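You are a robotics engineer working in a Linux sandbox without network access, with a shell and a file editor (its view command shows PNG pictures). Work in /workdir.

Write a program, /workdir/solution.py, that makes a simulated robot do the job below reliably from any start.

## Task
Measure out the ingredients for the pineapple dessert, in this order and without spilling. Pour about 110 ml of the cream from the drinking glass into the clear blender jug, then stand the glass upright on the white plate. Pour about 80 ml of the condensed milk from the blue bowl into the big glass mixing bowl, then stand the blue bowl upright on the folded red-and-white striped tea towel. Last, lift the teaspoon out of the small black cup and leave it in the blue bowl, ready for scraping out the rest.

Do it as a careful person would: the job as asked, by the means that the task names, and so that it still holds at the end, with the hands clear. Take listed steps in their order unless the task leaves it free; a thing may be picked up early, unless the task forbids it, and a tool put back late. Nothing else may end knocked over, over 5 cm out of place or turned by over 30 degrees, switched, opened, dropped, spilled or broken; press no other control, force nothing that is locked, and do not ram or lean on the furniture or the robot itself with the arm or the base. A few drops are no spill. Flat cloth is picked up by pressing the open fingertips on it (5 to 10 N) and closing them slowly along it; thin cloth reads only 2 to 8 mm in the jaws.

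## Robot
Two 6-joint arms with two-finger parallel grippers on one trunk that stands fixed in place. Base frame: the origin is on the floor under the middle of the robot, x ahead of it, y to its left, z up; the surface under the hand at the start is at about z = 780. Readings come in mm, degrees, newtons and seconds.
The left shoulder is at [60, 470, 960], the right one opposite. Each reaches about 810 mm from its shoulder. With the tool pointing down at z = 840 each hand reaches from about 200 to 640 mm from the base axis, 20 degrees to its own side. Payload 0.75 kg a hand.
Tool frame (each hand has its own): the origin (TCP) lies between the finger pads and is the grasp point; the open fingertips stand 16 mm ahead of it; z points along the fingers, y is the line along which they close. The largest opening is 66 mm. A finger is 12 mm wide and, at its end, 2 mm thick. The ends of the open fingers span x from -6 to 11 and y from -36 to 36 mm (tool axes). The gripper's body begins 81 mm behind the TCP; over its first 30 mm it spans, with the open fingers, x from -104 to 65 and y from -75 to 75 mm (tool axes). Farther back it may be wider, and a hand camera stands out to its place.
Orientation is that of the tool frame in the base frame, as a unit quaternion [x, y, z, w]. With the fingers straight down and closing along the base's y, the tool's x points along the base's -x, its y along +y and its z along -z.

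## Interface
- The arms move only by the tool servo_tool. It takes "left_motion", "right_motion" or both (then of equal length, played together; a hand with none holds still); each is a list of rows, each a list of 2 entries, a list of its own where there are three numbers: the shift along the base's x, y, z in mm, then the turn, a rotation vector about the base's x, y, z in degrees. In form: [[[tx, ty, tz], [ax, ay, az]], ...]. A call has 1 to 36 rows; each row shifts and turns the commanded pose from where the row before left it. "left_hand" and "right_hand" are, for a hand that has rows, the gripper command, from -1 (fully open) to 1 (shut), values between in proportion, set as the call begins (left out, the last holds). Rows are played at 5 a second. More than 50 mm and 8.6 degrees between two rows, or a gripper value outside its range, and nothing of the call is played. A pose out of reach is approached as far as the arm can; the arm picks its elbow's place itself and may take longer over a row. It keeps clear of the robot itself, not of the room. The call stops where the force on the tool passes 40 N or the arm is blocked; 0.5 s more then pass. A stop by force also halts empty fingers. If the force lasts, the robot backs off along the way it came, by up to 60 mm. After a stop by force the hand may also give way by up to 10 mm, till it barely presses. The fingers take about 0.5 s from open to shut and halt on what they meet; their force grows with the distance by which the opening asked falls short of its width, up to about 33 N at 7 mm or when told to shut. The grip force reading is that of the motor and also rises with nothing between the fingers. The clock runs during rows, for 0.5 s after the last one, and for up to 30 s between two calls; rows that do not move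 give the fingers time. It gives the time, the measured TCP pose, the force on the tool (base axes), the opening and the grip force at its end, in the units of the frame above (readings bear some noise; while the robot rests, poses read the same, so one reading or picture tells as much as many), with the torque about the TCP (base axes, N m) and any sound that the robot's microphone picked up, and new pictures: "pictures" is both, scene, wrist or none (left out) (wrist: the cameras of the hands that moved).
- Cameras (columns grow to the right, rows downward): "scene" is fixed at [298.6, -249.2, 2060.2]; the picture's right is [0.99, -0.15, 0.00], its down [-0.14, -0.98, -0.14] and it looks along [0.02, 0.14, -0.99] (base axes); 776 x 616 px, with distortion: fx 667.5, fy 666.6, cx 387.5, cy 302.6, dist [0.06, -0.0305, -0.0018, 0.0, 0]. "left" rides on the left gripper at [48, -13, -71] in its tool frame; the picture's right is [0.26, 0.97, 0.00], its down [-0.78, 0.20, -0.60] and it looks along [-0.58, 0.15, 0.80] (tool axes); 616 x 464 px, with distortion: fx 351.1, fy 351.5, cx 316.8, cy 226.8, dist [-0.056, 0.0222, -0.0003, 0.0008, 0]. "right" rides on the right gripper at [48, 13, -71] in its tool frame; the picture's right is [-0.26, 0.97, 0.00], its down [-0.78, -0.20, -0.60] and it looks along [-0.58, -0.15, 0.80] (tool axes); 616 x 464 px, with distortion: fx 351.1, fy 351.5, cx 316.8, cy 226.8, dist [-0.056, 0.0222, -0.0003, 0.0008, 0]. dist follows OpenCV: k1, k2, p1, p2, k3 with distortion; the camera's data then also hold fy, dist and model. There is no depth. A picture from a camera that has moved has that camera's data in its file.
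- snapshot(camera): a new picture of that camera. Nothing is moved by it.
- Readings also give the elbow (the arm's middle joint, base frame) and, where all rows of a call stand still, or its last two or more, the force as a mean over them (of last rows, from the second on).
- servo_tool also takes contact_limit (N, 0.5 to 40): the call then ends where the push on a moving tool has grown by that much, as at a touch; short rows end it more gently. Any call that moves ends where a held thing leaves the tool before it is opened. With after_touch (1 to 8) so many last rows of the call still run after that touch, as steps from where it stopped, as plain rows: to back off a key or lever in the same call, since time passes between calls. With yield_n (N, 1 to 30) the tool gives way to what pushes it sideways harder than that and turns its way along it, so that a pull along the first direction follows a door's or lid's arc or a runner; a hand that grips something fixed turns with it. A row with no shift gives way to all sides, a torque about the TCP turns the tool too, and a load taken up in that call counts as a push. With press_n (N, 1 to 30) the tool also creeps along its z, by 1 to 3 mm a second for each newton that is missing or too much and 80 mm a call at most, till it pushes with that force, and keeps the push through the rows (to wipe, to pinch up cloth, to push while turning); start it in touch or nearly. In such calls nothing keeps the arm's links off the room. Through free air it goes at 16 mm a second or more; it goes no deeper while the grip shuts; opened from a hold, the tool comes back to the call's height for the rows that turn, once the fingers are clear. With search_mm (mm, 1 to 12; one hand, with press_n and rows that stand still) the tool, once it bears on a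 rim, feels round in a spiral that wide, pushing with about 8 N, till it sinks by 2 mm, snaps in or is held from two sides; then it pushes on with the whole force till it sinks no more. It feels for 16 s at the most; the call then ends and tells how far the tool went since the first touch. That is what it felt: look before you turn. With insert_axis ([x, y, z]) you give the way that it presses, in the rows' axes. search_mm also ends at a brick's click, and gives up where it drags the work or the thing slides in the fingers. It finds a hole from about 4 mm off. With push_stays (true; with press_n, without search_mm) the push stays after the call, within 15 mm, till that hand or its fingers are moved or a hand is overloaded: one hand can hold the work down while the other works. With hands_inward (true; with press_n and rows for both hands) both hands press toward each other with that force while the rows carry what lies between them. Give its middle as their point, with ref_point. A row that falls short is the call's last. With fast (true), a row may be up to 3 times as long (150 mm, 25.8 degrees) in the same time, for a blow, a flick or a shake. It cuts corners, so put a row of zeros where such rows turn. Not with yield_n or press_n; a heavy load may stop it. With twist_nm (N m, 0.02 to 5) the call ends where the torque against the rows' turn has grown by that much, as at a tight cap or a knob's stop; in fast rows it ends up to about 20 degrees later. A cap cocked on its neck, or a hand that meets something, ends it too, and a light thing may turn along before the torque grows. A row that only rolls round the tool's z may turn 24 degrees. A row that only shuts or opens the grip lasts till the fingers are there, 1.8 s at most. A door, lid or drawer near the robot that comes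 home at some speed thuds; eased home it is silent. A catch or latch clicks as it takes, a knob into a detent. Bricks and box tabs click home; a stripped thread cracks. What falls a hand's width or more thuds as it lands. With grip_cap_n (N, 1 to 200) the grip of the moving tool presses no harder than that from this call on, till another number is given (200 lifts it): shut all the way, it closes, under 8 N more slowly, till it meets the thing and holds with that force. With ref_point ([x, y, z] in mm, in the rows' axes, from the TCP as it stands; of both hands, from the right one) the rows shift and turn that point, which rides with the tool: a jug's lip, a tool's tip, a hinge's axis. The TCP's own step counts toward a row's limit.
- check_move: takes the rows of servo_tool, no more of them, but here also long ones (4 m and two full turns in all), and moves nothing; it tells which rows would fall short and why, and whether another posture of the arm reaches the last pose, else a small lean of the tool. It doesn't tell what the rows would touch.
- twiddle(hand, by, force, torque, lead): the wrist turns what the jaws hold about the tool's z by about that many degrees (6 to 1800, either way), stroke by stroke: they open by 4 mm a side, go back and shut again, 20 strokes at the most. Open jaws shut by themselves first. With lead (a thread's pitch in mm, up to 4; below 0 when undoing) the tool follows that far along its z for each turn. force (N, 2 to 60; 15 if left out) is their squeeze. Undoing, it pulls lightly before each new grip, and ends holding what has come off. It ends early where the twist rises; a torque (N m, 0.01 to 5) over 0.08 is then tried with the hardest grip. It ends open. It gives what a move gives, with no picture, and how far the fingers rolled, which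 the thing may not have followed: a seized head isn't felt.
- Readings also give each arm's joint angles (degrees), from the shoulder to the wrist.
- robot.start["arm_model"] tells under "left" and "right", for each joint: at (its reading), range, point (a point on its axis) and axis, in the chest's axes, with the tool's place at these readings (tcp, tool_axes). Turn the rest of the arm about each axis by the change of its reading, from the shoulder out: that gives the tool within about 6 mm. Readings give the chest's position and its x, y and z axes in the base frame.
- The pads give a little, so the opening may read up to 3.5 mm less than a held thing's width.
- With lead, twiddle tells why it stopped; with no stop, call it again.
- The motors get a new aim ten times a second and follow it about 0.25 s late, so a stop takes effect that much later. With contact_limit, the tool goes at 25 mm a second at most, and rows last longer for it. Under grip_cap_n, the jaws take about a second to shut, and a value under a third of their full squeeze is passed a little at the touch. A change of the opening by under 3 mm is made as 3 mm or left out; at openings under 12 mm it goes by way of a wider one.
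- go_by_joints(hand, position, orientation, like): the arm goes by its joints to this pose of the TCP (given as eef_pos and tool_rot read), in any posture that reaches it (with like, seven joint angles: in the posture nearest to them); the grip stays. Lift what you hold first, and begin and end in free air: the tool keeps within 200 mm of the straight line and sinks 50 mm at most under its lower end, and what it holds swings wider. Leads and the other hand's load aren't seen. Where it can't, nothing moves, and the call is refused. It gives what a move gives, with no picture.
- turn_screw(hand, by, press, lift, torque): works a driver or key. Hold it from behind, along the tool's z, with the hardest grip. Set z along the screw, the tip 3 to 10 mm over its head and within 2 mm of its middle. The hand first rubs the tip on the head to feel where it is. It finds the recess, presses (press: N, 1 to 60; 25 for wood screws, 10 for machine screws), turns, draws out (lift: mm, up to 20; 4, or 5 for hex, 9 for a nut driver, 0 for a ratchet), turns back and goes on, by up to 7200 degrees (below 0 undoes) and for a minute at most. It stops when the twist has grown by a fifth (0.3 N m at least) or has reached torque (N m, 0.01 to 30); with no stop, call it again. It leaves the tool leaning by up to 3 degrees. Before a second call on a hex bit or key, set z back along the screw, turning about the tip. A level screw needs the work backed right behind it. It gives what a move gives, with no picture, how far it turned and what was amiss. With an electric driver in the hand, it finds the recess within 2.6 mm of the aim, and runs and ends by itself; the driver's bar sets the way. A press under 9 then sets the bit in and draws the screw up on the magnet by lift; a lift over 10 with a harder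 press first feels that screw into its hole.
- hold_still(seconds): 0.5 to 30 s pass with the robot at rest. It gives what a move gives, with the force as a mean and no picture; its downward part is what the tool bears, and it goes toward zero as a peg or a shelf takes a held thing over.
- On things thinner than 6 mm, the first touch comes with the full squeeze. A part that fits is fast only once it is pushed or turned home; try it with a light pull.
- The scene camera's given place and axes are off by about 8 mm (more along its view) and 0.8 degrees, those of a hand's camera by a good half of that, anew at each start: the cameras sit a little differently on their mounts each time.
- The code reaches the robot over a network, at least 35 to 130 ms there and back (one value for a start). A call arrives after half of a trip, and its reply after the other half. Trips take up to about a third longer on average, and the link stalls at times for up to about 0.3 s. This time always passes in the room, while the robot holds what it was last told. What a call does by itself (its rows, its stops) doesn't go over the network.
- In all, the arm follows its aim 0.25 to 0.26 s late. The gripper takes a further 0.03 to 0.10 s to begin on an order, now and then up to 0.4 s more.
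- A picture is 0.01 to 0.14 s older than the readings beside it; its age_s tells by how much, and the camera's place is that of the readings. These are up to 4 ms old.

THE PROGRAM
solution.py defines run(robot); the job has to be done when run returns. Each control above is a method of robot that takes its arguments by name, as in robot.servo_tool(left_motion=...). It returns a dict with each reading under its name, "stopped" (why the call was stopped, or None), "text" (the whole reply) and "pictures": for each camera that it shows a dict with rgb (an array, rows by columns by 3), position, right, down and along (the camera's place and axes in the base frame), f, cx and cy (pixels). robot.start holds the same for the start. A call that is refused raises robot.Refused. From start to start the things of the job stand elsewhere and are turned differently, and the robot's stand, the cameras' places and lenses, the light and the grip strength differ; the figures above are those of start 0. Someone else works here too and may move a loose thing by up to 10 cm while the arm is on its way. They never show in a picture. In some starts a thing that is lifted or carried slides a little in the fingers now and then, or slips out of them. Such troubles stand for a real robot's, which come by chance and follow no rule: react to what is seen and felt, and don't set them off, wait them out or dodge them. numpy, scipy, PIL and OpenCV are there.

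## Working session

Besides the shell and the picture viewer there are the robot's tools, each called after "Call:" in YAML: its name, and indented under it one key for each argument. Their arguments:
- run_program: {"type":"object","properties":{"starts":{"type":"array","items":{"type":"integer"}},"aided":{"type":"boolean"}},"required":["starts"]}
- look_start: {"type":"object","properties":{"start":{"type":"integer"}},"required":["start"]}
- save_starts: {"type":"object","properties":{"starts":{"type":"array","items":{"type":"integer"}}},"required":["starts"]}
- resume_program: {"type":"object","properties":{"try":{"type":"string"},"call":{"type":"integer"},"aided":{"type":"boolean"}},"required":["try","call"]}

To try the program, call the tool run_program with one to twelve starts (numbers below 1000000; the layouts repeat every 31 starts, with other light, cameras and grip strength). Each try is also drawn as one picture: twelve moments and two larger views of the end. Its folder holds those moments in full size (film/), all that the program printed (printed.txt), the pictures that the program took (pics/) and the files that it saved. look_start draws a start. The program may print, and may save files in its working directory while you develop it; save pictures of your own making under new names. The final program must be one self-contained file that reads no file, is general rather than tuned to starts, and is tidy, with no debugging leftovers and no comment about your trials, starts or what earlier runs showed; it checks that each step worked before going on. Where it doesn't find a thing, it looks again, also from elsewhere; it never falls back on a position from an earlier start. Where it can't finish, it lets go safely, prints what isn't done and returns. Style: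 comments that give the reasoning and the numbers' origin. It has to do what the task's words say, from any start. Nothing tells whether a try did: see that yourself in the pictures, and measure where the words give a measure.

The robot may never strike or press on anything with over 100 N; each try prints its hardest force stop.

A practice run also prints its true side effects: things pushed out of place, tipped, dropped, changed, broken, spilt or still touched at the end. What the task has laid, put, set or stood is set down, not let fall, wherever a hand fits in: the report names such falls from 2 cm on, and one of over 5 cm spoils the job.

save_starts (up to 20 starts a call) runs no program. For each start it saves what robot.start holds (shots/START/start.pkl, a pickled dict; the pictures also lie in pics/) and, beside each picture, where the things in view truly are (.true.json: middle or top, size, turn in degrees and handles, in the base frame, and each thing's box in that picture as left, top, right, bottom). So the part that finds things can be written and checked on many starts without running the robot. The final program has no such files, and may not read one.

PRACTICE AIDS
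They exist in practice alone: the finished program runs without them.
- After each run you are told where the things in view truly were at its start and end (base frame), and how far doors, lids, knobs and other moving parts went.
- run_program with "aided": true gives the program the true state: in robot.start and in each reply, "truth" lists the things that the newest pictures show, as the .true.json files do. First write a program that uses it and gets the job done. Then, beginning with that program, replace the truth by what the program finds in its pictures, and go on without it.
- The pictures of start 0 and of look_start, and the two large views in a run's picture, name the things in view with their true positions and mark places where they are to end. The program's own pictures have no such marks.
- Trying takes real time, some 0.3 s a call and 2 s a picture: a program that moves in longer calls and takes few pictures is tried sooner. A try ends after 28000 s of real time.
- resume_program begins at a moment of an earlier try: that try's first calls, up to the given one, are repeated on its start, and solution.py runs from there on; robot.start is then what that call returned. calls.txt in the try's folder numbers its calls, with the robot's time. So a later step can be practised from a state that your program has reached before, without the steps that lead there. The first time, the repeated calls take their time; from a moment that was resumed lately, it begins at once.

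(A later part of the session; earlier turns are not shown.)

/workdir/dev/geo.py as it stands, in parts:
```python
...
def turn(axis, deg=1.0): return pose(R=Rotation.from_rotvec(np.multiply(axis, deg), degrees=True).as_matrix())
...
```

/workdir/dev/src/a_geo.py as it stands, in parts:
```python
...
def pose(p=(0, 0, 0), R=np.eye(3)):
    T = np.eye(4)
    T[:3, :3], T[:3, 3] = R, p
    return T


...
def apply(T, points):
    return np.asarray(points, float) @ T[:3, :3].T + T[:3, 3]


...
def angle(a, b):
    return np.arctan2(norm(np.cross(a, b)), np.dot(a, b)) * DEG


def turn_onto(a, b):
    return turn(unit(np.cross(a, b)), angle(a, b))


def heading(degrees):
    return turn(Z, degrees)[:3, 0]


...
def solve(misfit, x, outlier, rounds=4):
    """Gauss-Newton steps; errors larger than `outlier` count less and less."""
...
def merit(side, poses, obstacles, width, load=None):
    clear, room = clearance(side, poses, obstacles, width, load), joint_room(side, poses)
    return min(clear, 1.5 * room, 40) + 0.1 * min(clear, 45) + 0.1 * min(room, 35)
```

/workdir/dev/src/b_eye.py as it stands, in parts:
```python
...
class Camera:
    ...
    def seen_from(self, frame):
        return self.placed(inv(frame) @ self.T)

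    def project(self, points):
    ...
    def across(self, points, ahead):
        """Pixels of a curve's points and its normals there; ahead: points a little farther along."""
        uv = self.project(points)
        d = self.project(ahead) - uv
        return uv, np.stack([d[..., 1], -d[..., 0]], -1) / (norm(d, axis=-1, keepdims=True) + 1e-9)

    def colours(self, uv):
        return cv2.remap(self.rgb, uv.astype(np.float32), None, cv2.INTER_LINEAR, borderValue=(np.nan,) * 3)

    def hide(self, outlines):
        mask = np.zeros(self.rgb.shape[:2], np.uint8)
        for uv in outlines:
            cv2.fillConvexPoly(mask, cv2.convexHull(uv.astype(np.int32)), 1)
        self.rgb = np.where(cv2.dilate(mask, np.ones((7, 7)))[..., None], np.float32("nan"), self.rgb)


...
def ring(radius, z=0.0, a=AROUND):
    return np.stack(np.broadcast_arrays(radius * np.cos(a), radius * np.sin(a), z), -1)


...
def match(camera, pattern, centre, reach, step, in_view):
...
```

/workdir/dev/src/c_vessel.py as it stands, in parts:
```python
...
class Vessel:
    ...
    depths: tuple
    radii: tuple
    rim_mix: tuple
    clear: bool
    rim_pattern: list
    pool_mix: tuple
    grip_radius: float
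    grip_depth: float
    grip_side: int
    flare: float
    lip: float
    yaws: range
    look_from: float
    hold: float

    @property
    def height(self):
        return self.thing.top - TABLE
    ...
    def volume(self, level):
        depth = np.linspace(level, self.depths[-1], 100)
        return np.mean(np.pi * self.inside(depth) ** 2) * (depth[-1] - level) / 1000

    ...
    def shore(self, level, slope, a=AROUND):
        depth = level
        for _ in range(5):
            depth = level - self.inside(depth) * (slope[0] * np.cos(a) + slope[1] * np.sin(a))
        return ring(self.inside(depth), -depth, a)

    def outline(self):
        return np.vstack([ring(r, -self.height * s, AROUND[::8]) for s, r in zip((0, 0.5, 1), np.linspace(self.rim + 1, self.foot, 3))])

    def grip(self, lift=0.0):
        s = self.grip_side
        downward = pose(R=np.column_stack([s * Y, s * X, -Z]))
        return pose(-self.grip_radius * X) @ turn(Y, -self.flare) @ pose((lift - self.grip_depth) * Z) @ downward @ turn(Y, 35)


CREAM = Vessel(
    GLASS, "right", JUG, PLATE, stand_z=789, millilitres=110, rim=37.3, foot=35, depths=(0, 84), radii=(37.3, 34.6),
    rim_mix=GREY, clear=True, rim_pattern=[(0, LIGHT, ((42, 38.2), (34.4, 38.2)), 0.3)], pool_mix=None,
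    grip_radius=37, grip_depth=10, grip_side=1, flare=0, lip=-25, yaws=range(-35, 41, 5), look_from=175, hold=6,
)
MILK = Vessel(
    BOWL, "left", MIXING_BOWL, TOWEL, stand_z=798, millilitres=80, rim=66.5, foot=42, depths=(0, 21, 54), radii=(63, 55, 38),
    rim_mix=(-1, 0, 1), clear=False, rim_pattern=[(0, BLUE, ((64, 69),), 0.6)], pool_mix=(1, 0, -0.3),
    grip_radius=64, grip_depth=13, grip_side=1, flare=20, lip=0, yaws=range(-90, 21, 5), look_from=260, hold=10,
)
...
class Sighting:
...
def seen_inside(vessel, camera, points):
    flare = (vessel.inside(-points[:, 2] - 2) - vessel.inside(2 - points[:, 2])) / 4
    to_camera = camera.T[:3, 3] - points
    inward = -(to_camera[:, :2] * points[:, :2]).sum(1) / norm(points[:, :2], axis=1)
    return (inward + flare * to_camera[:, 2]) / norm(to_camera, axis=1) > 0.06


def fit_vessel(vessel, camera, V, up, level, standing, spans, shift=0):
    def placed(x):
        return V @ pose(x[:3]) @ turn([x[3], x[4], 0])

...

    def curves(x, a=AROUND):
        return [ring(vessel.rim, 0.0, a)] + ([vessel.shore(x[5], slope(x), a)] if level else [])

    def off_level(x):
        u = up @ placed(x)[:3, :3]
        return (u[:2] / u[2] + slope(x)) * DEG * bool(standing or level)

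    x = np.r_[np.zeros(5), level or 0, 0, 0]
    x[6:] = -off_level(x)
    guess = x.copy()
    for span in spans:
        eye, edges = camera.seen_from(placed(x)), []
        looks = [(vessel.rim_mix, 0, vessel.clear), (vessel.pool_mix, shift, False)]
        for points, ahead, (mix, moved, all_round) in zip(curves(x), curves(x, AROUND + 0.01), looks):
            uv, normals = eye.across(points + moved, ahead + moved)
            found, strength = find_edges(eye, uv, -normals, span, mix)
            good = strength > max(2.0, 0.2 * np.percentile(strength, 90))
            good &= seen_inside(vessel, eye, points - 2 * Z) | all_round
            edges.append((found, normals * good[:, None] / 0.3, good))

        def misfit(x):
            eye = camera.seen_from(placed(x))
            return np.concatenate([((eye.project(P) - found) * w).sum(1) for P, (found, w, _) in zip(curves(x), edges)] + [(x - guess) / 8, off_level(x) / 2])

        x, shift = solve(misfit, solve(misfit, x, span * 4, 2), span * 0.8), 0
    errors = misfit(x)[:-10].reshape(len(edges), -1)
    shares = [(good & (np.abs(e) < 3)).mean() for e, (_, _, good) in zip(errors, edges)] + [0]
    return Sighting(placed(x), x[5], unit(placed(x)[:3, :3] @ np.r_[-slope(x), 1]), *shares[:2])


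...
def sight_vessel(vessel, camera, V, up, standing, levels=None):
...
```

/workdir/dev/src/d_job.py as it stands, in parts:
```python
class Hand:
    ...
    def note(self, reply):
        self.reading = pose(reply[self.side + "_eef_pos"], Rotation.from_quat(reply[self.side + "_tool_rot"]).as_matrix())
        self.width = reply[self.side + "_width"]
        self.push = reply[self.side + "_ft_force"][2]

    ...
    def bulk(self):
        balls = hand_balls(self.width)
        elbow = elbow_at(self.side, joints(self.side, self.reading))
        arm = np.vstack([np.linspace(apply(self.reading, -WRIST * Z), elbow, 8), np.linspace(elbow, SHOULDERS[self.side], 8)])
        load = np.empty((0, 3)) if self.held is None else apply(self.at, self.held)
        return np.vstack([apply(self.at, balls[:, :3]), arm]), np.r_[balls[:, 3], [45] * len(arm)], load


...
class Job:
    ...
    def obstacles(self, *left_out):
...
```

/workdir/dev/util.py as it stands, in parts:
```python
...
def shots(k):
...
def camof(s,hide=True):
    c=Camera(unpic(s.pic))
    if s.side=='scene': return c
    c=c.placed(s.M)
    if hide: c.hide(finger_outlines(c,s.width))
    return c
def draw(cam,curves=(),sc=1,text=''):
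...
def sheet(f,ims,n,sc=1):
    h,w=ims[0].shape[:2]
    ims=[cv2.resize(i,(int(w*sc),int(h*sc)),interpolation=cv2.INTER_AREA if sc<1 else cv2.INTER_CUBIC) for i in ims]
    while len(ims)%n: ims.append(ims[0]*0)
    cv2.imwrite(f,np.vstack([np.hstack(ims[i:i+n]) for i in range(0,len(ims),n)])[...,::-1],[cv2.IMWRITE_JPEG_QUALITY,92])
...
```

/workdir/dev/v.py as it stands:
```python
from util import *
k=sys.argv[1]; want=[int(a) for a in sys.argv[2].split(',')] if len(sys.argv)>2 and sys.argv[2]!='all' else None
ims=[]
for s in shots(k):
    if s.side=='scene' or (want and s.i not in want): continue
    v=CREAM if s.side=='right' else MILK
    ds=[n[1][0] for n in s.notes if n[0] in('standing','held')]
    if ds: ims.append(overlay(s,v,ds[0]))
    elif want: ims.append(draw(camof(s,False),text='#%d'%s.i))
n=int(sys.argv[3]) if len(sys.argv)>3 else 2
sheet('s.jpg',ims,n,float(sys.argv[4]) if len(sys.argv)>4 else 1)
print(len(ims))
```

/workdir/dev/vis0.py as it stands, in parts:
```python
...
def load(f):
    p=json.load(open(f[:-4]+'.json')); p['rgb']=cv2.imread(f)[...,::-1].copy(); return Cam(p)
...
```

```bash
cd /workdir/dev; sed -i 's/radii=(37.3, 34.6)/radii=(37.7, 33.3)/; s/depths=(0, 21, 54), radii=(63, 55, 38)/depths=(0, 22.5, 33, 54), radii=(64, 55.6, 50.3, 38)/' src/c_vessel.py; cat > t10.py <<'E'
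from util import *
exec(open('src/z_dbg.py').read().split('def log')[0])
for k in sys.argv[1:]:
  k,_,rng=k.partition(':'); lo,hi=map(int,rng.split('-')) if rng else (0,999)
  lean={}; inh={}; lev={}; ims=[]
  for s in shots(k):
    v=CREAM if s.side=='right' else MILK
    if not lo<=s.i<=hi: continue
    for n in s.notes:
        if n[0] in('standing','held'):
            d=n[1][0]; L=lev.get(s.side)
            if n[0]=='standing':
                r=sight_vessel(v,camof(s),d['V'],d['up'],True,(L-8,L+8) if L else (0,99))
                if min(r.rim_share,r.pool_share)>.4: lean[s.side]=turn_onto(r.up,s.T[2,:3]); lev[s.side]=r.level
                inh[s.side]=inv(v.grip())
            up=(s.T@lean[s.side])[2,:3]
            if n[0]=='held':
                g=angle(up,inh[s.side][:3,2])<22
                if not g: continue
                r=sight_vessel(v,camof(s),inh[s.side],up,False,(L-6,L+40))
                if r.pool_share>.25: inh[s.side]=r.V; lev[s.side]=r.level
            print(s.i,n[0][:4],'p',r.V[:3,3],'ax',r.V[:3,2]*DEG,'up',up*DEG,'d',(r.up-up)*DEG,'lev %.2f sh %.2f %.2f  %.1f ml'%(r.level,r.rim_share,r.pool_share,v.volume(r.level)))
E
python3 t10.py 012:15-99 014_start3:15-99 014_start4:15-178
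```

```text
17 stan p [-10.6  36.2  16.3] ax [ 33.3  -0.9 -46.6] up [ 33.3  -0.9 -46.6] d [ 0. -0. -0.] lev 38.44 sh 0.71 0.54  170.4 ml
20 stan p [ 6.4 36.2 -8.4] ax [ 33.5  -0.8 -46.5] up [ 33.5  -0.8 -46.5] d [0. 0. 0.] lev 38.31 sh 0.58 0.68  170.9 ml
22 held p [  5.8  33.4 -10.2] ax [ 33.4  -2.3 -46.5] up [ 33.6  -0.7 -46.4] d [-0.9 -0.2 -0.6] lev 38.40 sh 0.41 0.51  170.5 ml
24 held p [ 5.3 33.8 -9.6] ax [ 33.   -1.2 -46.8] up [ 36.2  -8.5 -43.6] d [-0.7  0.8 -0.7] lev 38.23 sh 0.41 0.43  171.2 ml
26 held p [ 5.1 33.7 -9.5] ax [ 32.6  -1.3 -47.1] up [ 40.2  -6.  -40.4] d [-0.3  0.6 -0.4] lev 38.33 sh 0.41 0.43  170.8 ml
32 held p [ 5.1 33.8 -9.5] ax [ 32.3  -1.2 -47.3] up [ 41.5  -5.4 -39.1] d [-0.3  3.6 -0.6] lev 38.21 sh 0.37 0.48  171.3 ml
36 held p [ 5.1 33.8 -9.4] ax [ 32.3  -1.1 -47.3] up [ 34.3  -5.9 -45.5] d [-0.2  3.4 -0.4] lev 38.19 sh 0.41 0.43  171.4 ml
49 held p [ 5.4 33.8 -9.5] ax [ 31.8  -1.5 -47.6] up [ 36.6  -4.7 -43.9] d [-0.2  2.5 -0.4] lev 60.01 sh 0.38 0.44  86.8 ml
61 held p [ 5.6 33.8 -9.3] ax [ 31.3  -2.1 -48. ] up [ 34.4  -6.1 -45.4] d [0.4 3.4 0. ] lev 66.60 sh 0.40 0.47  62.3 ml
66 held p [ 5.5 33.8 -9.3] ax [ 31.   -2.2 -48.1] up [ 32.5  -6.2 -46.8] d [ 1.7 -0.2  1.2] lev 66.43 sh 0.37 0.42  62.9 ml
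68 held p [ 5.6 33.8 -9.3] ax [ 31.1  -2.3 -48.1] up [ 29.5  -6.1 -48.7] d [1.5 0.8 0.8] lev 66.05 sh 0.40 0.42  64.3 ml
16 stan p [-11.   39.1  13.8] ax [ 33.1  -0.2 -46.8] up [ 33.1  -0.2 -46.8] d [0. 0. 0.] lev 38.40 sh 0.68 0.52  170.5 ml
19 stan p [ 5.7 36.2 -7.5] ax [ 33.4   0.3 -46.6] up [ 33.4   0.3 -46.6] d [ 0.  0. -0.] lev 38.26 sh 0.59 0.66  171.1 ml
21 held p [ 5.3 33.9 -9.2] ax [ 33.4  -1.4 -46.6] up [ 33.3   0.  -46.7] d [-0.7 -0.1 -0.5] lev 38.43 sh 0.42 0.51  170.4 ml
24 held p [ 5.3 33.7 -9.2] ax [ 33.   -1.8 -46.8] up [ 35.   -3.2 -45.2] d [-0.7  0.2 -0.6] lev 38.58 sh 0.41 0.46  169.8 ml
27 held p [ 5.4 33.8 -9.3] ax [ 33.3  -1.6 -46.6] up [ 36.1  -1.2 -44.5] d [-1.2  0.3 -1. ] lev 38.45 sh 0.41 0.50  170.3 ml
17 stan p [-8.5 36.6 14.1] ax [ 32.8  -0.7 -47. ] up [ 32.8  -0.7 -47. ] d [0. 0. 0.] lev 30.96 sh 0.67 0.54  200.6 ml
20 stan p [ 6.4 37.1 -8.7] ax [ 33.   -0.1 -46.9] up [ 33.   -0.1 -46.9] d [ 0. -0. -0.] lev 30.90 sh 0.41 0.50  200.9 ml
22 held p [  6.5  33.6 -12.1] ax [ 34.7  -0.4 -45.6] up [ 32.9  -0.1 -46.9] d [-1.9  1.9 -1.3] lev 30.41 sh 0.30 0.30  202.9 ml
25 held p [ 4.3 36.2 -6.1] ax [ 25.3   4.1 -51.3] up [ 32.6  -1.2 -47.1] d [-9.4 -1.1 -5.2] lev 31.18 sh 0.27 0.35  199.7 ml
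27 held p [ 4.3 36.1 -6.1] ax [ 25.6   3.8 -51.1] up [ 32.8  -0.7 -47. ] d [-9.3 -1.  -5.3] lev 30.60 sh 0.27 0.33  202.1 ml
35 held p [ 4.1 36.  -5.7] ax [ 25.    3.3 -51.4] up [ 33.1  -0.4 -46.8] d [0.8 0.1 0.6] lev 30.80 sh 0.24 0.44  201.3 ml
38 held p [ 4.1 36.  -5.7] ax [ 25.1   3.3 -51.4] up [ 33.1  -0.5 -46.8] d [0.6 0.4 0.5] lev 30.70 sh 0.25 0.46  201.7 ml
50 held p [ 4.5 36.1 -6.1] ax [ 25.4   3.7 -51.2] up [ 32.9  -0.3 -46.9] d [-0.8  1.2 -0.6] lev 53.06 sh 0.23 0.42  113.1 ml
55 held p [ 3.7 36.5 -2.3] ax [ 20.    3.7 -53.5] up [ 32.6   0.9 -47.1] d [ 1.  -1.3  0.7] lev 53.96 sh 0.26 0.45  109.7 ml
57 held p [ 3.6 36.7 -1. ] ax [ 18.5   3.6 -54.1] up [ 32.8  -0.4 -46.9] d [0.1 2.  0.1] lev 52.24 sh 0.24 0.38  116.3 ml
66 stan p [ -2.1 -12.  113.3] ax [ 33.3  -1.8 -46.6] up [ 32.5  -1.2 -47.2] d [ 0.8 -0.6  0.6] lev 50.30 sh 0.87 0.38  123.7 ml
68 stan p [ -9.  -14.1  91.8] ax [ 32.3  -1.5 -47.3] up [ 32.3  -1.5 -47.3] d [-0. -0.  0.] lev 53.79 sh 1.00 0.45  110.3 ml
71 stan p [ -4.1 -16.  111.1] ax [ 33.8  -0.1 -46.3] up [ 33.3  -0.3 -46.6] d [0.5 0.2 0.4] lev 52.29 sh 0.93 0.34  116.1 ml
74 stan p [-55.    8.5 157.4] ax [ 33.6  -1.1 -46.4] up [ 33.6  -1.1 -46.4] d [0. 0. 0.] lev 53.27 sh 0.92 0.63  112.3 ml
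77 stan p [  4.2 -46.1  94.6] ax [ 33.8   0.2 -46.3] up [ 33.8   0.2 -46.3] d [-0.  0.  0.] lev 53.01 sh 0.77 0.46  113.3 ml
80 stan p [ 31.1 -14.7  86.5] ax [ 37.7   0.5 -43.1] up [ 34.3   0.4 -45.9] d [3.4 0.  2.8] lev 43.49 sh 0.47 0.29  150.3 ml
85 stan p [-38.4  -9.3 168.3] ax [ 30.6  20.3 -44. ] up [ 30.6  20.3 -44. ] d [ 0.  0. -0.] lev 22.59 sh 0.93 0.93  221.1 ml
87 stan p [-29.8  55.5  53.3] ax [ 31.1  18.5 -44.4] up [ 31.1  18.5 -44.4] d [0. 0. 0.] lev 22.57 sh 0.58 0.60  221.4 ml
90 stan p [-22.4  59.6  31.2] ax [ 30.9  19.4 -44.2] up [ 30.9  19.4 -44.2] d [0. 0. 0.] lev 22.61 sh 0.53 0.50  221.0 ml
93 stan p [-4.9 61.4  6.4] ax [ 30.9  18.7 -44.5] up [ 30.9  18.7 -44.5] d [0. 0. 0.] lev 22.71 sh 0.50 0.47  220.0 ml
95 held p [-3.4 60.3 10.6] ax [ 31.5  18.  -44.4] up [ 31.   18.8 -44.3] d [ 0.5 -0.6  0.1] lev 22.59 sh 0.45 0.32  221.2 ml
98 held p [-3.7 60.7 12.1] ax [ 31.   18.7 -44.4] up [ 31.   17.3 -45. ] d [1.4 0.7 1.3] lev 21.44 sh 0.44 0.29  232.4 ml
100 held p [-3.9 60.5 11.9] ax [ 30.8  18.7 -44.5] up [ 31.   18.4 -44.5] d [ 1.  -0.1  0.6] lev 22.22 sh 0.45 0.36  224.8 ml
106 held p [-4.  60.2 11.4] ax [ 30.8  19.  -44.4] up [ 30.7  18.2 -44.8] d [ 1.1 -0.1  0.7] lev 22.10 sh 0.45 0.33  225.9 ml
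109 held p [-4.  60.1 11.2] ax [ 30.8  19.1 -44.4] up [ 30.6  18.3 -44.9] d [ 1.  -0.8  0.3] lev 22.96 sh 0.44 0.42  217.6 ml
120 held p [-4.  59.  11.6] ax [ 28.   19.7 -45.9] up [ 30.4  19.1 -44.7] d [0.3 0.5 0.4] lev 26.18 sh 0.43 0.42  187.4 ml
131 held p [-3.8 59.7 12.9] ax [ 28.1  19.3 -46. ] up [ 27.8  19.7 -46.1] d [0.8 0.  0.5] lev 29.66 sh 0.43 0.42  156.9 ml
141 held p [-3.6 58.9 13. ] ax [ 25.8  19.8 -47.2] up [ 27.7  19.5 -46.2] d [0.2 0.9 0.5] lev 31.09 sh 0.44 0.39  145.0 ml
151 held p [-1.9 65.4 23.6] ax [ 27.4  18.1 -47. ] up [ 25.9  19.3 -47.4] d [ 3.3 -0.   2. ] lev 33.91 sh 0.42 0.40  122.3 ml
156 held p [-2.8 61.8 17.4] ax [ 26.4  19.2 -47.1] up [ 26.1  19.4 -47.2] d [1.3 0.6 1. ] lev 33.50 sh 0.44 0.38  125.5 ml
158 held p [-3.4 59.2 13.3] ax [ 25.7  19.8 -47.2] up [ 25.7  19.7 -47.2] d [0.  1.  0.4] lev 33.07 sh 0.43 0.39  128.9 ml
176 stan p [-45.1   7.5 165.7] ax [ 30.   19.3 -44.8] up [ 30.   19.3 -44.8] d [ 0.  0. -0.] lev 32.94 sh 0.98 0.98  129.9 ml
178 stan p [-44.2  -1.2 166.4] ax [ 31.   19.  -44.3] up [ 31.   19.  -44.3] d [0. 0. 0.] lev 32.92 sh 0.93 0.97  130.1 ml
```

```bash
cd /workdir/dev; python3 v.py 014_start4 85,93,109,127,151,176 3 .9
```

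```text
6
```

View /workdir/dev/s.jpg

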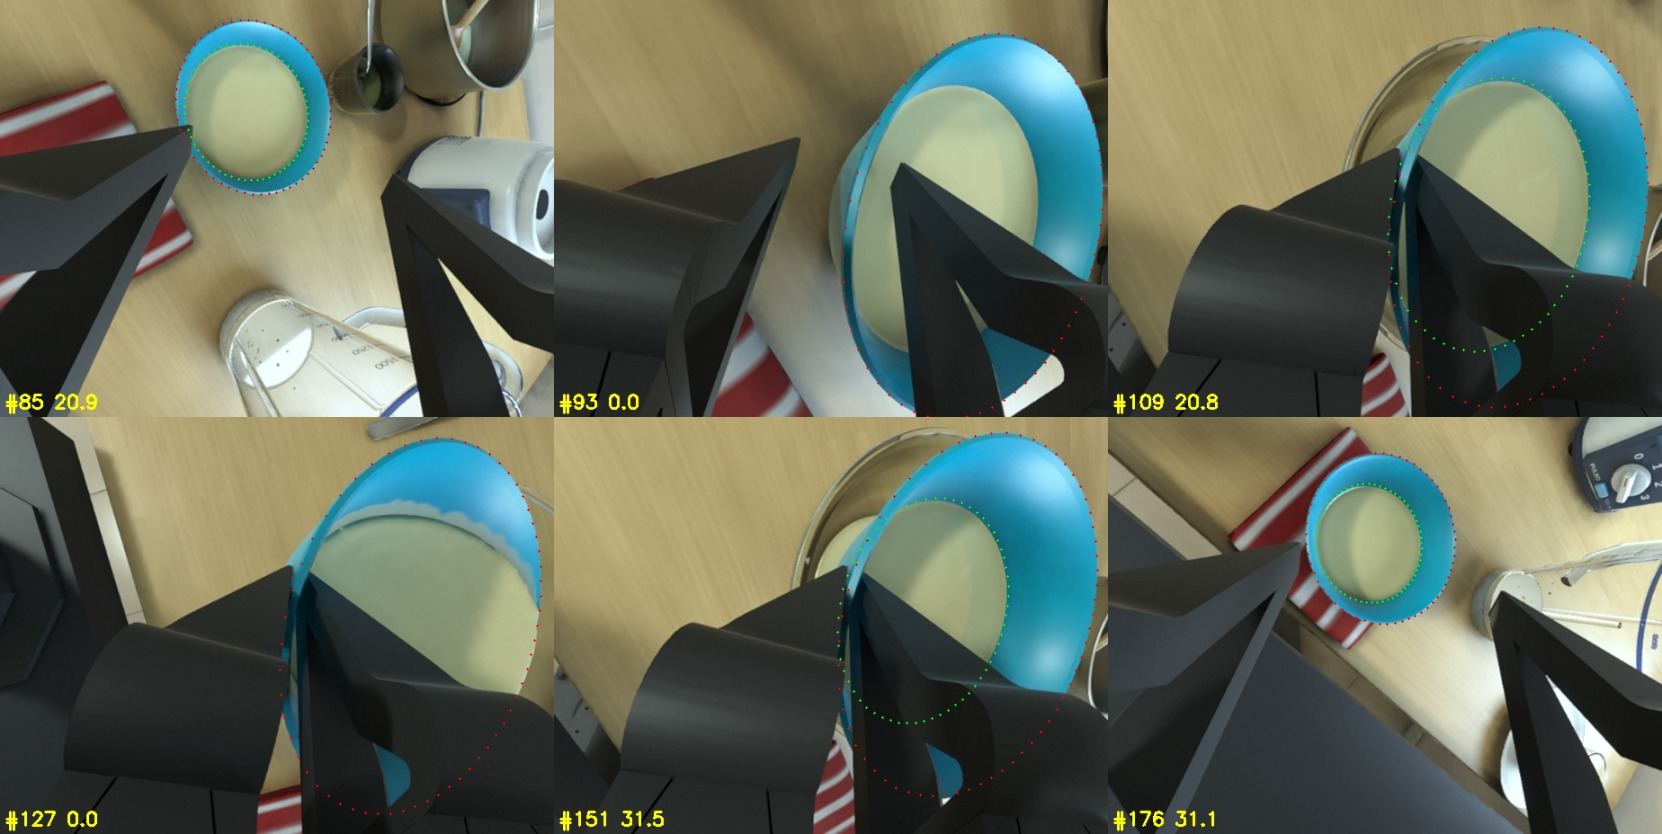

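```bash
cd /workdir/dev; python3 - <<'E'
p='src/c_vessel.py'; s=open(p).read()
s=s.replace('''    x = np.r_[np.zeros(5), level or 0, 0, 0]''','''    def off_pads(x):
        _, _, lean, aside = placed(x)[1]
        return (aside - vessel.rim * np.sqrt(1 - lean**2) + 2.8) / vessel.play * (not standing)

    x = np.r_[np.zeros(5), level or 0, 0, 0]''')
s=s.replace("off_level(x) / 2])","off_level(x) / 2, [off_pads(x)]])").replace("[:-10]","[:-11]")
s=s.replace("    grip_side: int\n","    play: float\n").replace("grip_depth=10, grip_side=1","grip_depth=10, play=3").replace("grip_depth=13, grip_side=1","grip_depth=13, play=0.25")
s=s.replace('''        s = self.grip_side
        downward = pose(R=np.column_stack([s * Y, s * X, -Z]))''','''        downward = pose(R=np.column_stack([Y, X, -Z]))''')
open(p,'w').write(s)
E
python3 t10.py 014_start4:82-178 | cut -c1-150; python3 - <<'E'
import json,glob,collections
names=collections.Counter(); sp=set()
for n in range(40):
    T={}
    for f in glob.glob(f'/workdir/shots/{n}/pics/*.true.json'):
        for t in json.load(open(f))['things']: T[t['name']]=t
    names.update(T.keys())
    if 'teaspoon' in T:
        t=T['teaspoon']; sp.add(json.dumps({k:v for k,v in t.items() if k!='box'}))
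print(names); print('\n'.join(sp))
E
```

```text
85 stan p [-38.4  -9.3 168.3] ax [ 30.6  20.3 -44. ] up [ 30.6  20.3 -44. ] d [ 0.  0. -0.] lev 22.59 sh 0.93 0.93  221.1 ml
87 stan p [-29.8  55.5  53.3] ax [ 31.1  18.5 -44.4] up [ 31.1  18.5 -44.4] d [0. 0. 0.] lev 22.57 sh 0.58 0.60  221.4 ml
90 stan p [-22.4  59.6  31.2] ax [ 30.9  19.4 -44.2] up [ 30.9  19.4 -44.2] d [0. 0. 0.] lev 22.61 sh 0.53 0.50  221.0 ml
93 stan p [-4.9 61.4  6.4] ax [ 30.9  18.7 -44.5] up [ 30.9  18.7 -44.5] d [0. 0. 0.] lev 22.71 sh 0.50 0.47  220.0 ml
95 held p [-3.4 60.1 10.3] ax [ 31.5  18.1 -44.3] up [ 31.   18.8 -44.3] d [ 0.5 -0.5  0.1] lev 22.51 sh 0.44 0.33  222.0 ml
98 held p [-3.9 59.9 10.5] ax [ 30.8  18.9 -44.5] up [ 31.   17.3 -45. ] d [1.  0.7 1. ] lev 21.53 sh 0.44 0.29  231.5 ml
100 held p [-4.  60.1 11.1] ax [ 30.7  18.9 -44.5] up [ 31.   18.4 -44.5] d [ 0.8 -0.1  0.5] lev 22.26 sh 0.45 0.36  224.3 ml
106 held p [-4.3 58.7  8.5] ax [ 30.5  19.5 -44.4] up [ 30.7  18.2 -44.8] d [0.3 0.2 0.3] lev 22.11 sh 0.43 0.33  225.8 ml
109 held p [-4.3 58.9  8.8] ax [ 30.5  19.5 -44.4] up [ 30.6  18.3 -44.9] d [ 0.4 -0.6  0. ] lev 22.89 sh 0.44 0.42  218.3 ml
120 held p [-4.  59.  11.6] ax [ 28.   19.7 -45.9] up [ 30.4  19.1 -44.7] d [0.3 0.5 0.5] lev 26.17 sh 0.43 0.42  187.5 ml
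131 held p [-3.8 59.7 12.9] ax [ 28.1  19.3 -46. ] up [ 27.8  19.7 -46.1] d [0.8 0.  0.5] lev 29.66 sh 0.43 0.42  156.9 ml
141 held p [-3.4 59.6 14.2] ax [ 25.9  19.6 -47.2] up [ 27.7  19.5 -46.2] d [0.6 0.8 0.7] lev 31.20 sh 0.43 0.40  144.0 ml
151 held p [-2.5 62.9 19.4] ax [ 26.7  18.7 -47.1] up [ 25.9  19.3 -47.4] d [2.2 0.1 1.3] lev 33.57 sh 0.45 0.39  124.9 ml
156 held p [-3.3 59.2 13.3] ax [ 25.8  19.9 -47.2] up [ 26.1  19.4 -47.2] d [0.1 1.1 0.6] lev 32.96 sh 0.43 0.39  129.8 ml
158 held p [-3.3 59.5 13.9] ax [ 25.8  19.7 -47.2] up [ 25.7  19.7 -47.2] d [0.2 1.  0.5] lev 33.09 sh 0.43 0.39  128.7 ml
176 stan p [-45.1   7.5 165.7] ax [ 30.   19.3 -44.8] up [ 30.   19.3 -44.8] d [ 0.  0. -0.] lev 32.94 sh 0.98 0.98  129.9 ml
178 stan p [-44.2  -1.2 166.4] ax [ 31.   19.  -44.3] up [ 31.   19.  -44.3] d [0. 0. 0.] lev 32.92 sh 0.93 0.97  130.1 ml
Counter({'drinking glass': 40, 'blender jug': 40, 'side plate': 40, 'blue bowl': 40, 'glass mixing bowl': 40, 'folded tea towel': 40, 'teaspoon': 40, 'filler cap': 40, 'blender lid': 40})
{"name": "teaspoon", "centre": [592.0, 124.0, 834.0], "size": [140.0, 29.0, 14.0], "yaw": -75.0, "tilt": 45, "foot_top_z": [778.0, 889.0], "handles": [[588.0, 137.0, 847.0]]}
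{"name": "teaspoon", "centre": [592.0, 74.0, 834.0], "size": [140.0, 29.0, 14.0], "yaw": -75.0, "tilt": 45, "foot_top_z": [778.0, 889.0], "handles": [[588.0, 87.0, 847.0]]}
{"name": "teaspoon", "centre": [642.0, 124.0, 834.0], "size": [140.0, 29.0, 14.0], "yaw": -75.0, "tilt": 45, "foot_top_z": [778.0, 889.0], "handles": [[638.0, 137.0, 847.0]]}
```

```bash
cd /workdir/dev; python3 - <<'E'
p='src/c_vessel.py'; s=open(p).read()
s=s.replace('''        x, shift = solve(misfit, solve(misfit, x, span * 4, 2), span * 0.8), 0
''','''        outlier = np.r_[[span] * len(AROUND) * len(edges), [np.inf] * 11]
        x, shift = solve(misfit, solve(misfit, x, 4 * outlier, 2), outlier), 0
''')
open(p,'w').write(s)
E
python3 t10.py 014_start4:90-178 | cut -c1-150; cat > t12.py <<'E'
from util import *
ims=[]
for k,i in (('014_start4',109),('014_start4',151),('014_start4',93),('014_start4',176)):
    s=[s for s in shots(k) if s.i==i][0]; d=[n[1][0] for n in s.notes if n[0] in('held','standing')][0]
    r=sight_vessel(MILK,camof(s),d['V'],d['up'],i in(93,176),(15,45))
    eye=camof(s).seen_from(r.V); a=np.linspace(-np.pi,np.pi,1400); u=r.up@r.V[:3,:3]
    for f in (lambda a:ring(MILK.rim,0,a),lambda a:MILK.shore(r.level,-u[:2]/u[2],a)):
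        uv,n=eye.across(f(a),f(a+.01)); t=np.arange(-7,7,.125)
        im=np.nan_to_num(eye.colours(uv[:,None]+n[:,None]*t[:,None]),nan=0).transpose(1,0,2).astype(np.uint8).copy(); im[56,::3]=(255,0,0); im[:4,seen_inside(MILK,eye,f(a)-2*Z)]=(0,255,0)
        ims.append(im)
sheet('s.jpg',ims,1)
E
python3 t12.py
```

```text
90 stan p [-22.4  59.6  31.2] ax [ 30.9  19.4 -44.2] up [ 30.9  19.4 -44.2] d [-0. -0.  0.] lev 22.61 sh 0.53 0.50  220.9 ml
93 stan p [-4.9 61.4  6.4] ax [ 30.9  18.7 -44.5] up [ 30.9  18.7 -44.5] d [ 0.  0. -0.] lev 22.71 sh 0.50 0.47  220.0 ml
95 held p [-3.5 59.7  9.5] ax [ 31.4  18.3 -44.3] up [ 31.   18.8 -44.3] d [ 0.4 -0.3  0.1] lev 22.32 sh 0.44 0.32  223.7 ml
98 held p [-3.9 60.1 11. ] ax [ 30.8  18.8 -44.5] up [ 31.   17.3 -45. ] d [1.2 0.8 1.1] lev 21.42 sh 0.44 0.28  232.6 ml
100 held p [-4.  60.1 11.2] ax [ 30.8  18.9 -44.5] up [ 31.   18.4 -44.5] d [ 0.8 -0.   0.6] lev 22.22 sh 0.44 0.36  224.7 ml
106 held p [-4.3 58.8  8.7] ax [ 30.5  19.5 -44.4] up [ 30.7  18.2 -44.8] d [0.4 0.2 0.4] lev 22.06 sh 0.44 0.33  226.3 ml
109 held p [-4.3 58.9  8.8] ax [ 30.5  19.5 -44.4] up [ 30.6  18.3 -44.9] d [ 0.4 -0.5  0.1] lev 22.87 sh 0.44 0.42  218.4 ml
120 held p [-4.  59.1 11.6] ax [ 28.1  19.7 -45.9] up [ 30.4  19.1 -44.7] d [0.4 0.5 0.5] lev 26.15 sh 0.43 0.42  187.7 ml
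131 held p [-3.8 59.7 12.9] ax [ 28.1  19.3 -46. ] up [ 27.8  19.7 -46.1] d [0.8 0.  0.5] lev 29.64 sh 0.43 0.42  157.0 ml
141 held p [-3.4 59.6 14.2] ax [ 25.9  19.6 -47.2] up [ 27.7  19.5 -46.2] d [0.6 0.8 0.7] lev 31.17 sh 0.43 0.40  144.3 ml
151 held p [-3.3 59.5 14. ] ax [ 25.8  19.5 -47.3] up [ 25.9  19.3 -47.4] d [0.7 0.7 0.7] lev 32.87 sh 0.43 0.39  130.4 ml
156 held p [-3.3 59.3 13.5] ax [ 25.8  19.9 -47.2] up [ 26.1  19.4 -47.2] d [0.2 1.2 0.6] lev 32.92 sh 0.43 0.39  130.1 ml
158 held p [-3.3 59.5 13.9] ax [ 25.8  19.7 -47.2] up [ 25.7  19.7 -47.2] d [0.2 1.  0.5] lev 33.05 sh 0.43 0.39  129.0 ml
176 stan p [-45.1   7.5 165.7] ax [ 30.   19.3 -44.8] up [ 30.   19.3 -44.8] d [ 0.  0. -0.] lev 32.93 sh 0.98 0.98  130.0 ml
178 stan p [-44.2  -1.2 166.4] ax [ 31.   19.  -44.3] up [ 31.   19.  -44.3] d [0. 0. 0.] lev 32.91 sh 0.93 0.97  130.1 ml
```

View /workdir/dev/s.jpg

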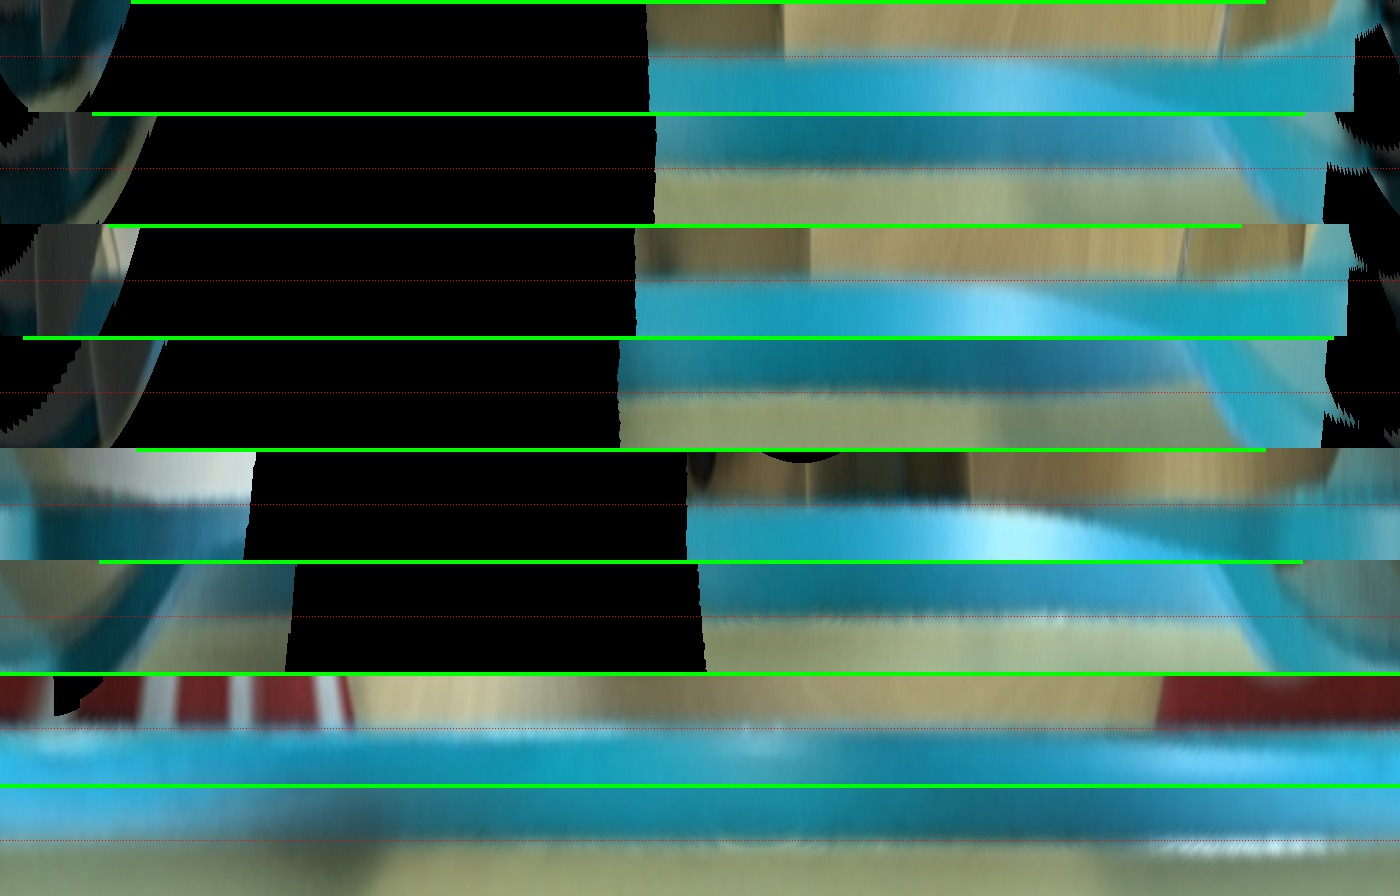

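```bash
cd /workdir/dev; sed -i 's|/ norm(to_camera, axis=1) > 0.06|/ norm(to_camera, axis=1) > 0.06 + 0.4 * flare|' src/c_vessel.py; python3 t10.py 014_start4:90-178 | cut -c1-150 | awk '{print $1,$2,$(NF-6),$(NF-5),$(NF-3),$(NF-2),$(NF-1)}' | tr '\n' ';'; cat > t13.py <<'E'
from util import *
class R: pass
ims=[]
for k in ('012','013','014_start4'):
  pl={}
  for s in shots(k):
    if s.side!='scene': continue
    cam=camof(s)
    if 'survey' in s.where or not pl:
        if s.i>1 or not pl:
            for t in THINGS: pl[t.name]=match(cam,t.pattern,np.array([460,-60,t.top]),(300,580),2,.8)[0]
        continue
    side='right' if s.last['right_width']<20 else 'left'; v=CREAM if side=='right' else MILK
    h=Hand.__new__(Hand); h.side=side; h.note(s.last); h.lean=np.eye(4); h.held=apply(inv(v.grip()),v.outline())
    t=v.receiver if 'pour' in s.where else v.stand
    err=pl[t.name]-np.array(s.truth[{'white plate':'side plate','mixing bowl':'glass mixing bowl','tea towel':'folded tea towel'}.get(t.name,t.name)]['centre']); err[2]=0
    if t is JUG: err*=0
    cam=cam.seen_from(pose(err))
    c,r,load=h.bulk(); cam.hide([cam.project(ring(b+10,a=AROUND[::8])+a) for a,b in zip(c,r)]+[cam.project(load)])
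    p=pl[t.name]-err
    print(k,s.i,t.name,*[(f,match(cam,t.pattern,p,130,2,f)[0]-p,'%.2f'%match(cam,t.pattern,p,130,2,f)[1]) for f in(.3,.5)])
    u,w=cam.project(p).astype(int); im=draw(cam,[p+ring(t.solids[-1][0])]); im=np.pad(im,((200,200),(200,200),(0,0))); ims.append(im[w+40:w+360,u+40:u+360])
sheet('s.jpg',ims,4)
E
python3 t13.py
```

```text
90 stan lev 22.60 0.44 0.45 221.0;93 stan lev 22.70 0.42 0.42 220.1;95 held lev 22.19 0.41 0.28 225.0;98 held lev 20.91 0.40 0.27 237.6;100 held lev 21.94 0.40 0.33 227.5;106 held lev 21.67 0.40 0.29 230.1;109 held lev 22.93 0.40 0.39 217.9;120 held lev 26.29 0.40 0.39 186.5;131 held lev 29.68 0.40 0.40 156.7;141 held lev 31.17 0.39 0.40 144.3;151 held lev 32.87 0.39 0.39 130.5;156 held lev 32.88 0.39 0.38 130.4;158 held lev 33.02 0.39 0.39 129.3;176 stan lev 32.94 0.82 0.99 129.9;178 stan lev 32.92 0.87 0.97 130.1;012 37 blender jug (0.3, array([-0.8, -0.4,  0. ]), '0.82') (0.5, array([-0.8, -0.4,  0. ]), '0.82')
012 65 white plate (0.3, array([-0.2, -0.2,  0. ]), '0.99') (0.5, array([-0.2, -0.2,  0. ]), '0.99')
013 33 blender jug (0.3, array([-0.8, -0.4,  0. ]), '0.88') (0.5, array([-0.8, -0.4,  0. ]), '0.88')
013 108 white plate (0.3, array([-0.2, -0.2,  0. ]), '0.99') (0.5, array([-0.2, -0.2,  0. ]), '0.99')
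014_start4 39 blender jug (0.3, array([121.9,  -0.1,   0. ]), '0.28') (0.5, array([121.8,  -0.4,   0. ]), '0.24')
014_start4 54 white plate (0.3, array([-0.1, -0.8,  0. ]), '1.00') (0.5, array([-0.1, -0.8,  0. ]), '1.00')
014_start4 110 mixing bowl (0.3, array([-0.3, -0.2,  0. ]), '0.83') (0.5, array([-0.3, -0.2,  0. ]), '0.83')
014_start4 155 tea towel (0.3, array([-42.4,  -0.7,   0. ]), '0.59') (0.5, array([-24.7, -26.8,   0. ]), '0.47')
```

View /workdir/dev/s.jpg

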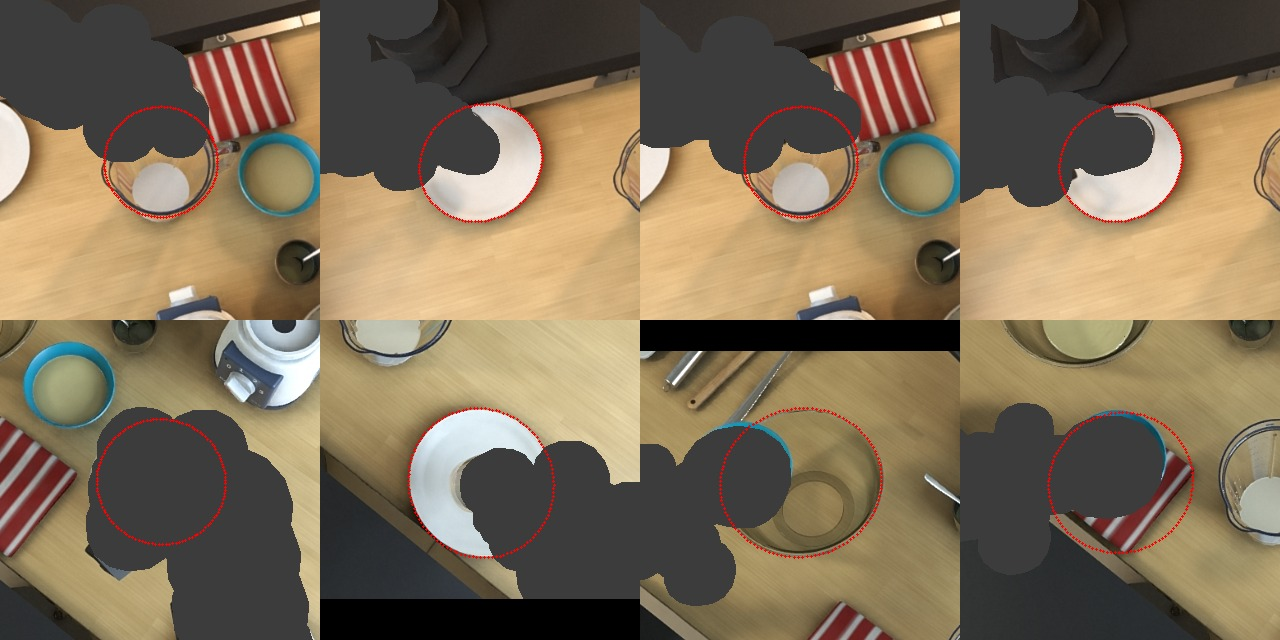

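```bash
cd /workdir/dev; sed -n '/def layout/,/^def /p' geo.py | head -20; cat > t14.py <<'E'
from util import *
def lay(n):
    T={t['name']:t for t in json.load(open(f'/workdir/shots/{n}/pics/000_scene.true.json'))['things']}
    j=Job.__new__(Job); c=lambda k:np.array(T[k]['centre'])
    h=np.array(T['blender jug']['handles'][0])-c('blender jug'); j.handle=np.arctan2(h[1],h[0])*DEG; ax=c('blender jug')-28*heading(j.handle)
    ax=c('blender jug')
    j.places={'blender jug':ax,'white plate':c('side plate'),'mixing bowl':c('glass mixing bowl'),'tea towel':c('folded tea towel'),'blue bowl':c('blue bowl'),'black cup':c('teaspoon')+[6,-29,0],'drinking glass':c('drinking glass')}
    return j,T
def spoon_frame(p,yaw,slope):  # z from handle end toward tip, x = upper face
    return pose(p)@turn(Z,yaw)@turn(Y,-slope)@pose(R=np.column_stack([Z,Y,-X]))
if __name__=='__main__':
  print(spoon_frame([0,0,0],0,45))
  res={}
  for n in range(31):
    j,T=lay(n); cup=j.places['black cup']; E=np.array(T['teaspoon']['centre'])+55*(heading(105)+Z)/2**.5
    ob=j.obstacles(CUP,BOWL,GLASS)+[(*cup[:2],35,780,836),(cup[0]+142,cup[1]+85,108,780,900),(cup[0]+97,cup[1]-186,95,780,935),(*j.places['tea towel'][:2],67,780,858)]
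    for flip in (0,180):
      for pitch in range(0,61,10):
        for roll in range(-30,31,10):
            G=turn(Z,roll)@turn(Y,-pitch)@turn(Z,flip)
            P=spoon_frame(E,105,45)@G
            m=merit('left',[P,P@pose(-60*Z),pose((-10,10,40))@P,pose((-30,20,90))@P],ob,26)
            tw=j.places['tea towel']; ob2=j.obstacles(BOWL,GLASS,TOWEL)
            m2=max((merit('left',[pose((0,0,h))@spoon_frame(tw*[1,1,0]+85*heading(y)+[0,0,876],y,36)@turn(Y,-pitch)@turn(Z,flip) for h in(0,70)],ob2,26),y) for y in range(0,360,15))
            res.setdefault((flip,pitch,roll),[]).append((m,*m2))
  for k,v in sorted(res.items(),key=lambda kv:-min(a[0] for a in kv[1]))[:14]:
    v=np.array(v); print(k,v.min(0),v.max(0))
E
python3 t14.py
```

```text
def layout(s):
    T={x['name']:x for x in json.load(open(f'/workdir/shots/{s}/pics/000_scene.true.json'))['things']}
    c=lambda k:np.array(T[k]['centre'][:2])
    a=np.radians(T['blender jug']['yaw']); u=np.array([np.cos(a),np.sin(a)]); j=c('blender jug')+20*u
    W=dict(glass=c('drinking glass'),jug=j,plate=c('side plate'),bowl=c('blue bowl'),mix=c('glass mixing bowl'),towel=c('folded tea towel'),cup=c('teaspoon')+[6,-29])
    O=dict(jug1=(*j,62,780,880),jug2=(*j,76,880,1001),spout=(*(j+70*u),17,950,1001),handle=(*(j-108*u),16,860,1001),handle2=(*(j-85*u),14,860,1001),
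      mix=(*W['mix'],115,830,881),mix0=(*W['mix'],95,780,830),cup=(*W['cup'],35,780,836),spoon=(*(W['cup']+[-15,55]),25,830,890),plate=(*W['plate'],100,780,800),towel=(*W['towel'],110,780,800),
      table=(400,0,2000,0,780),stand=(-1820,0,2000,0,835),base=(695,-91,100,780,960),pan=(740,130,110,780,910))
    return W,O
[[-0.7  0.  -0.7  0. ]
 [ 0.   1.   0.   0. ]
 [ 0.7  0.  -0.7  0. ]
 [ 0.   0.   0.   1. ]]
(0, 30, 20) [13.2 45.7 15. ] [ 17.7  48.  225. ]
(180, 30, 20) [13.2 45.7 15. ] [ 17.7  48.  225. ]
(0, 40, 30) [12.9 47.9 15. ] [ 26.1  48.  225. ]
(180, 40, 30) [12.9 47.9 15. ] [ 26.1  48.  225. ]
(0, 20, 10) [ 9.8 46.9 75. ] [ 11.2  48.  210. ]
(180, 20, 10) [ 9.8 46.9 30. ] [ 11.2  48.  210. ]
(180, 10, 0) [ 7.  45.8 30. ] [  8.2  48.  210. ]
(0, 30, 30) [ 6.9 45.7 15. ] [ 24.1  48.  225. ]
(180, 30, 30) [ 6.9 45.7 15. ] [ 24.1  48.  225. ]
(0, 20, 20) [ 6.6 46.9 75. ] [ 15.9  48.  210. ]
(180, 20, 20) [ 6.6 46.9 30. ] [ 15.9  48.  210. ]
(180, 10, -10) [ 6.3 45.8 30. ] [  7.6  48.  210. ]
(0, 10, -10) [ 5.7 38.4 30. ] [  7.6  46.9 195. ]
(0, 20, 0) [ 5.2 46.9 75. ] [  7.3  48.  210. ]
```

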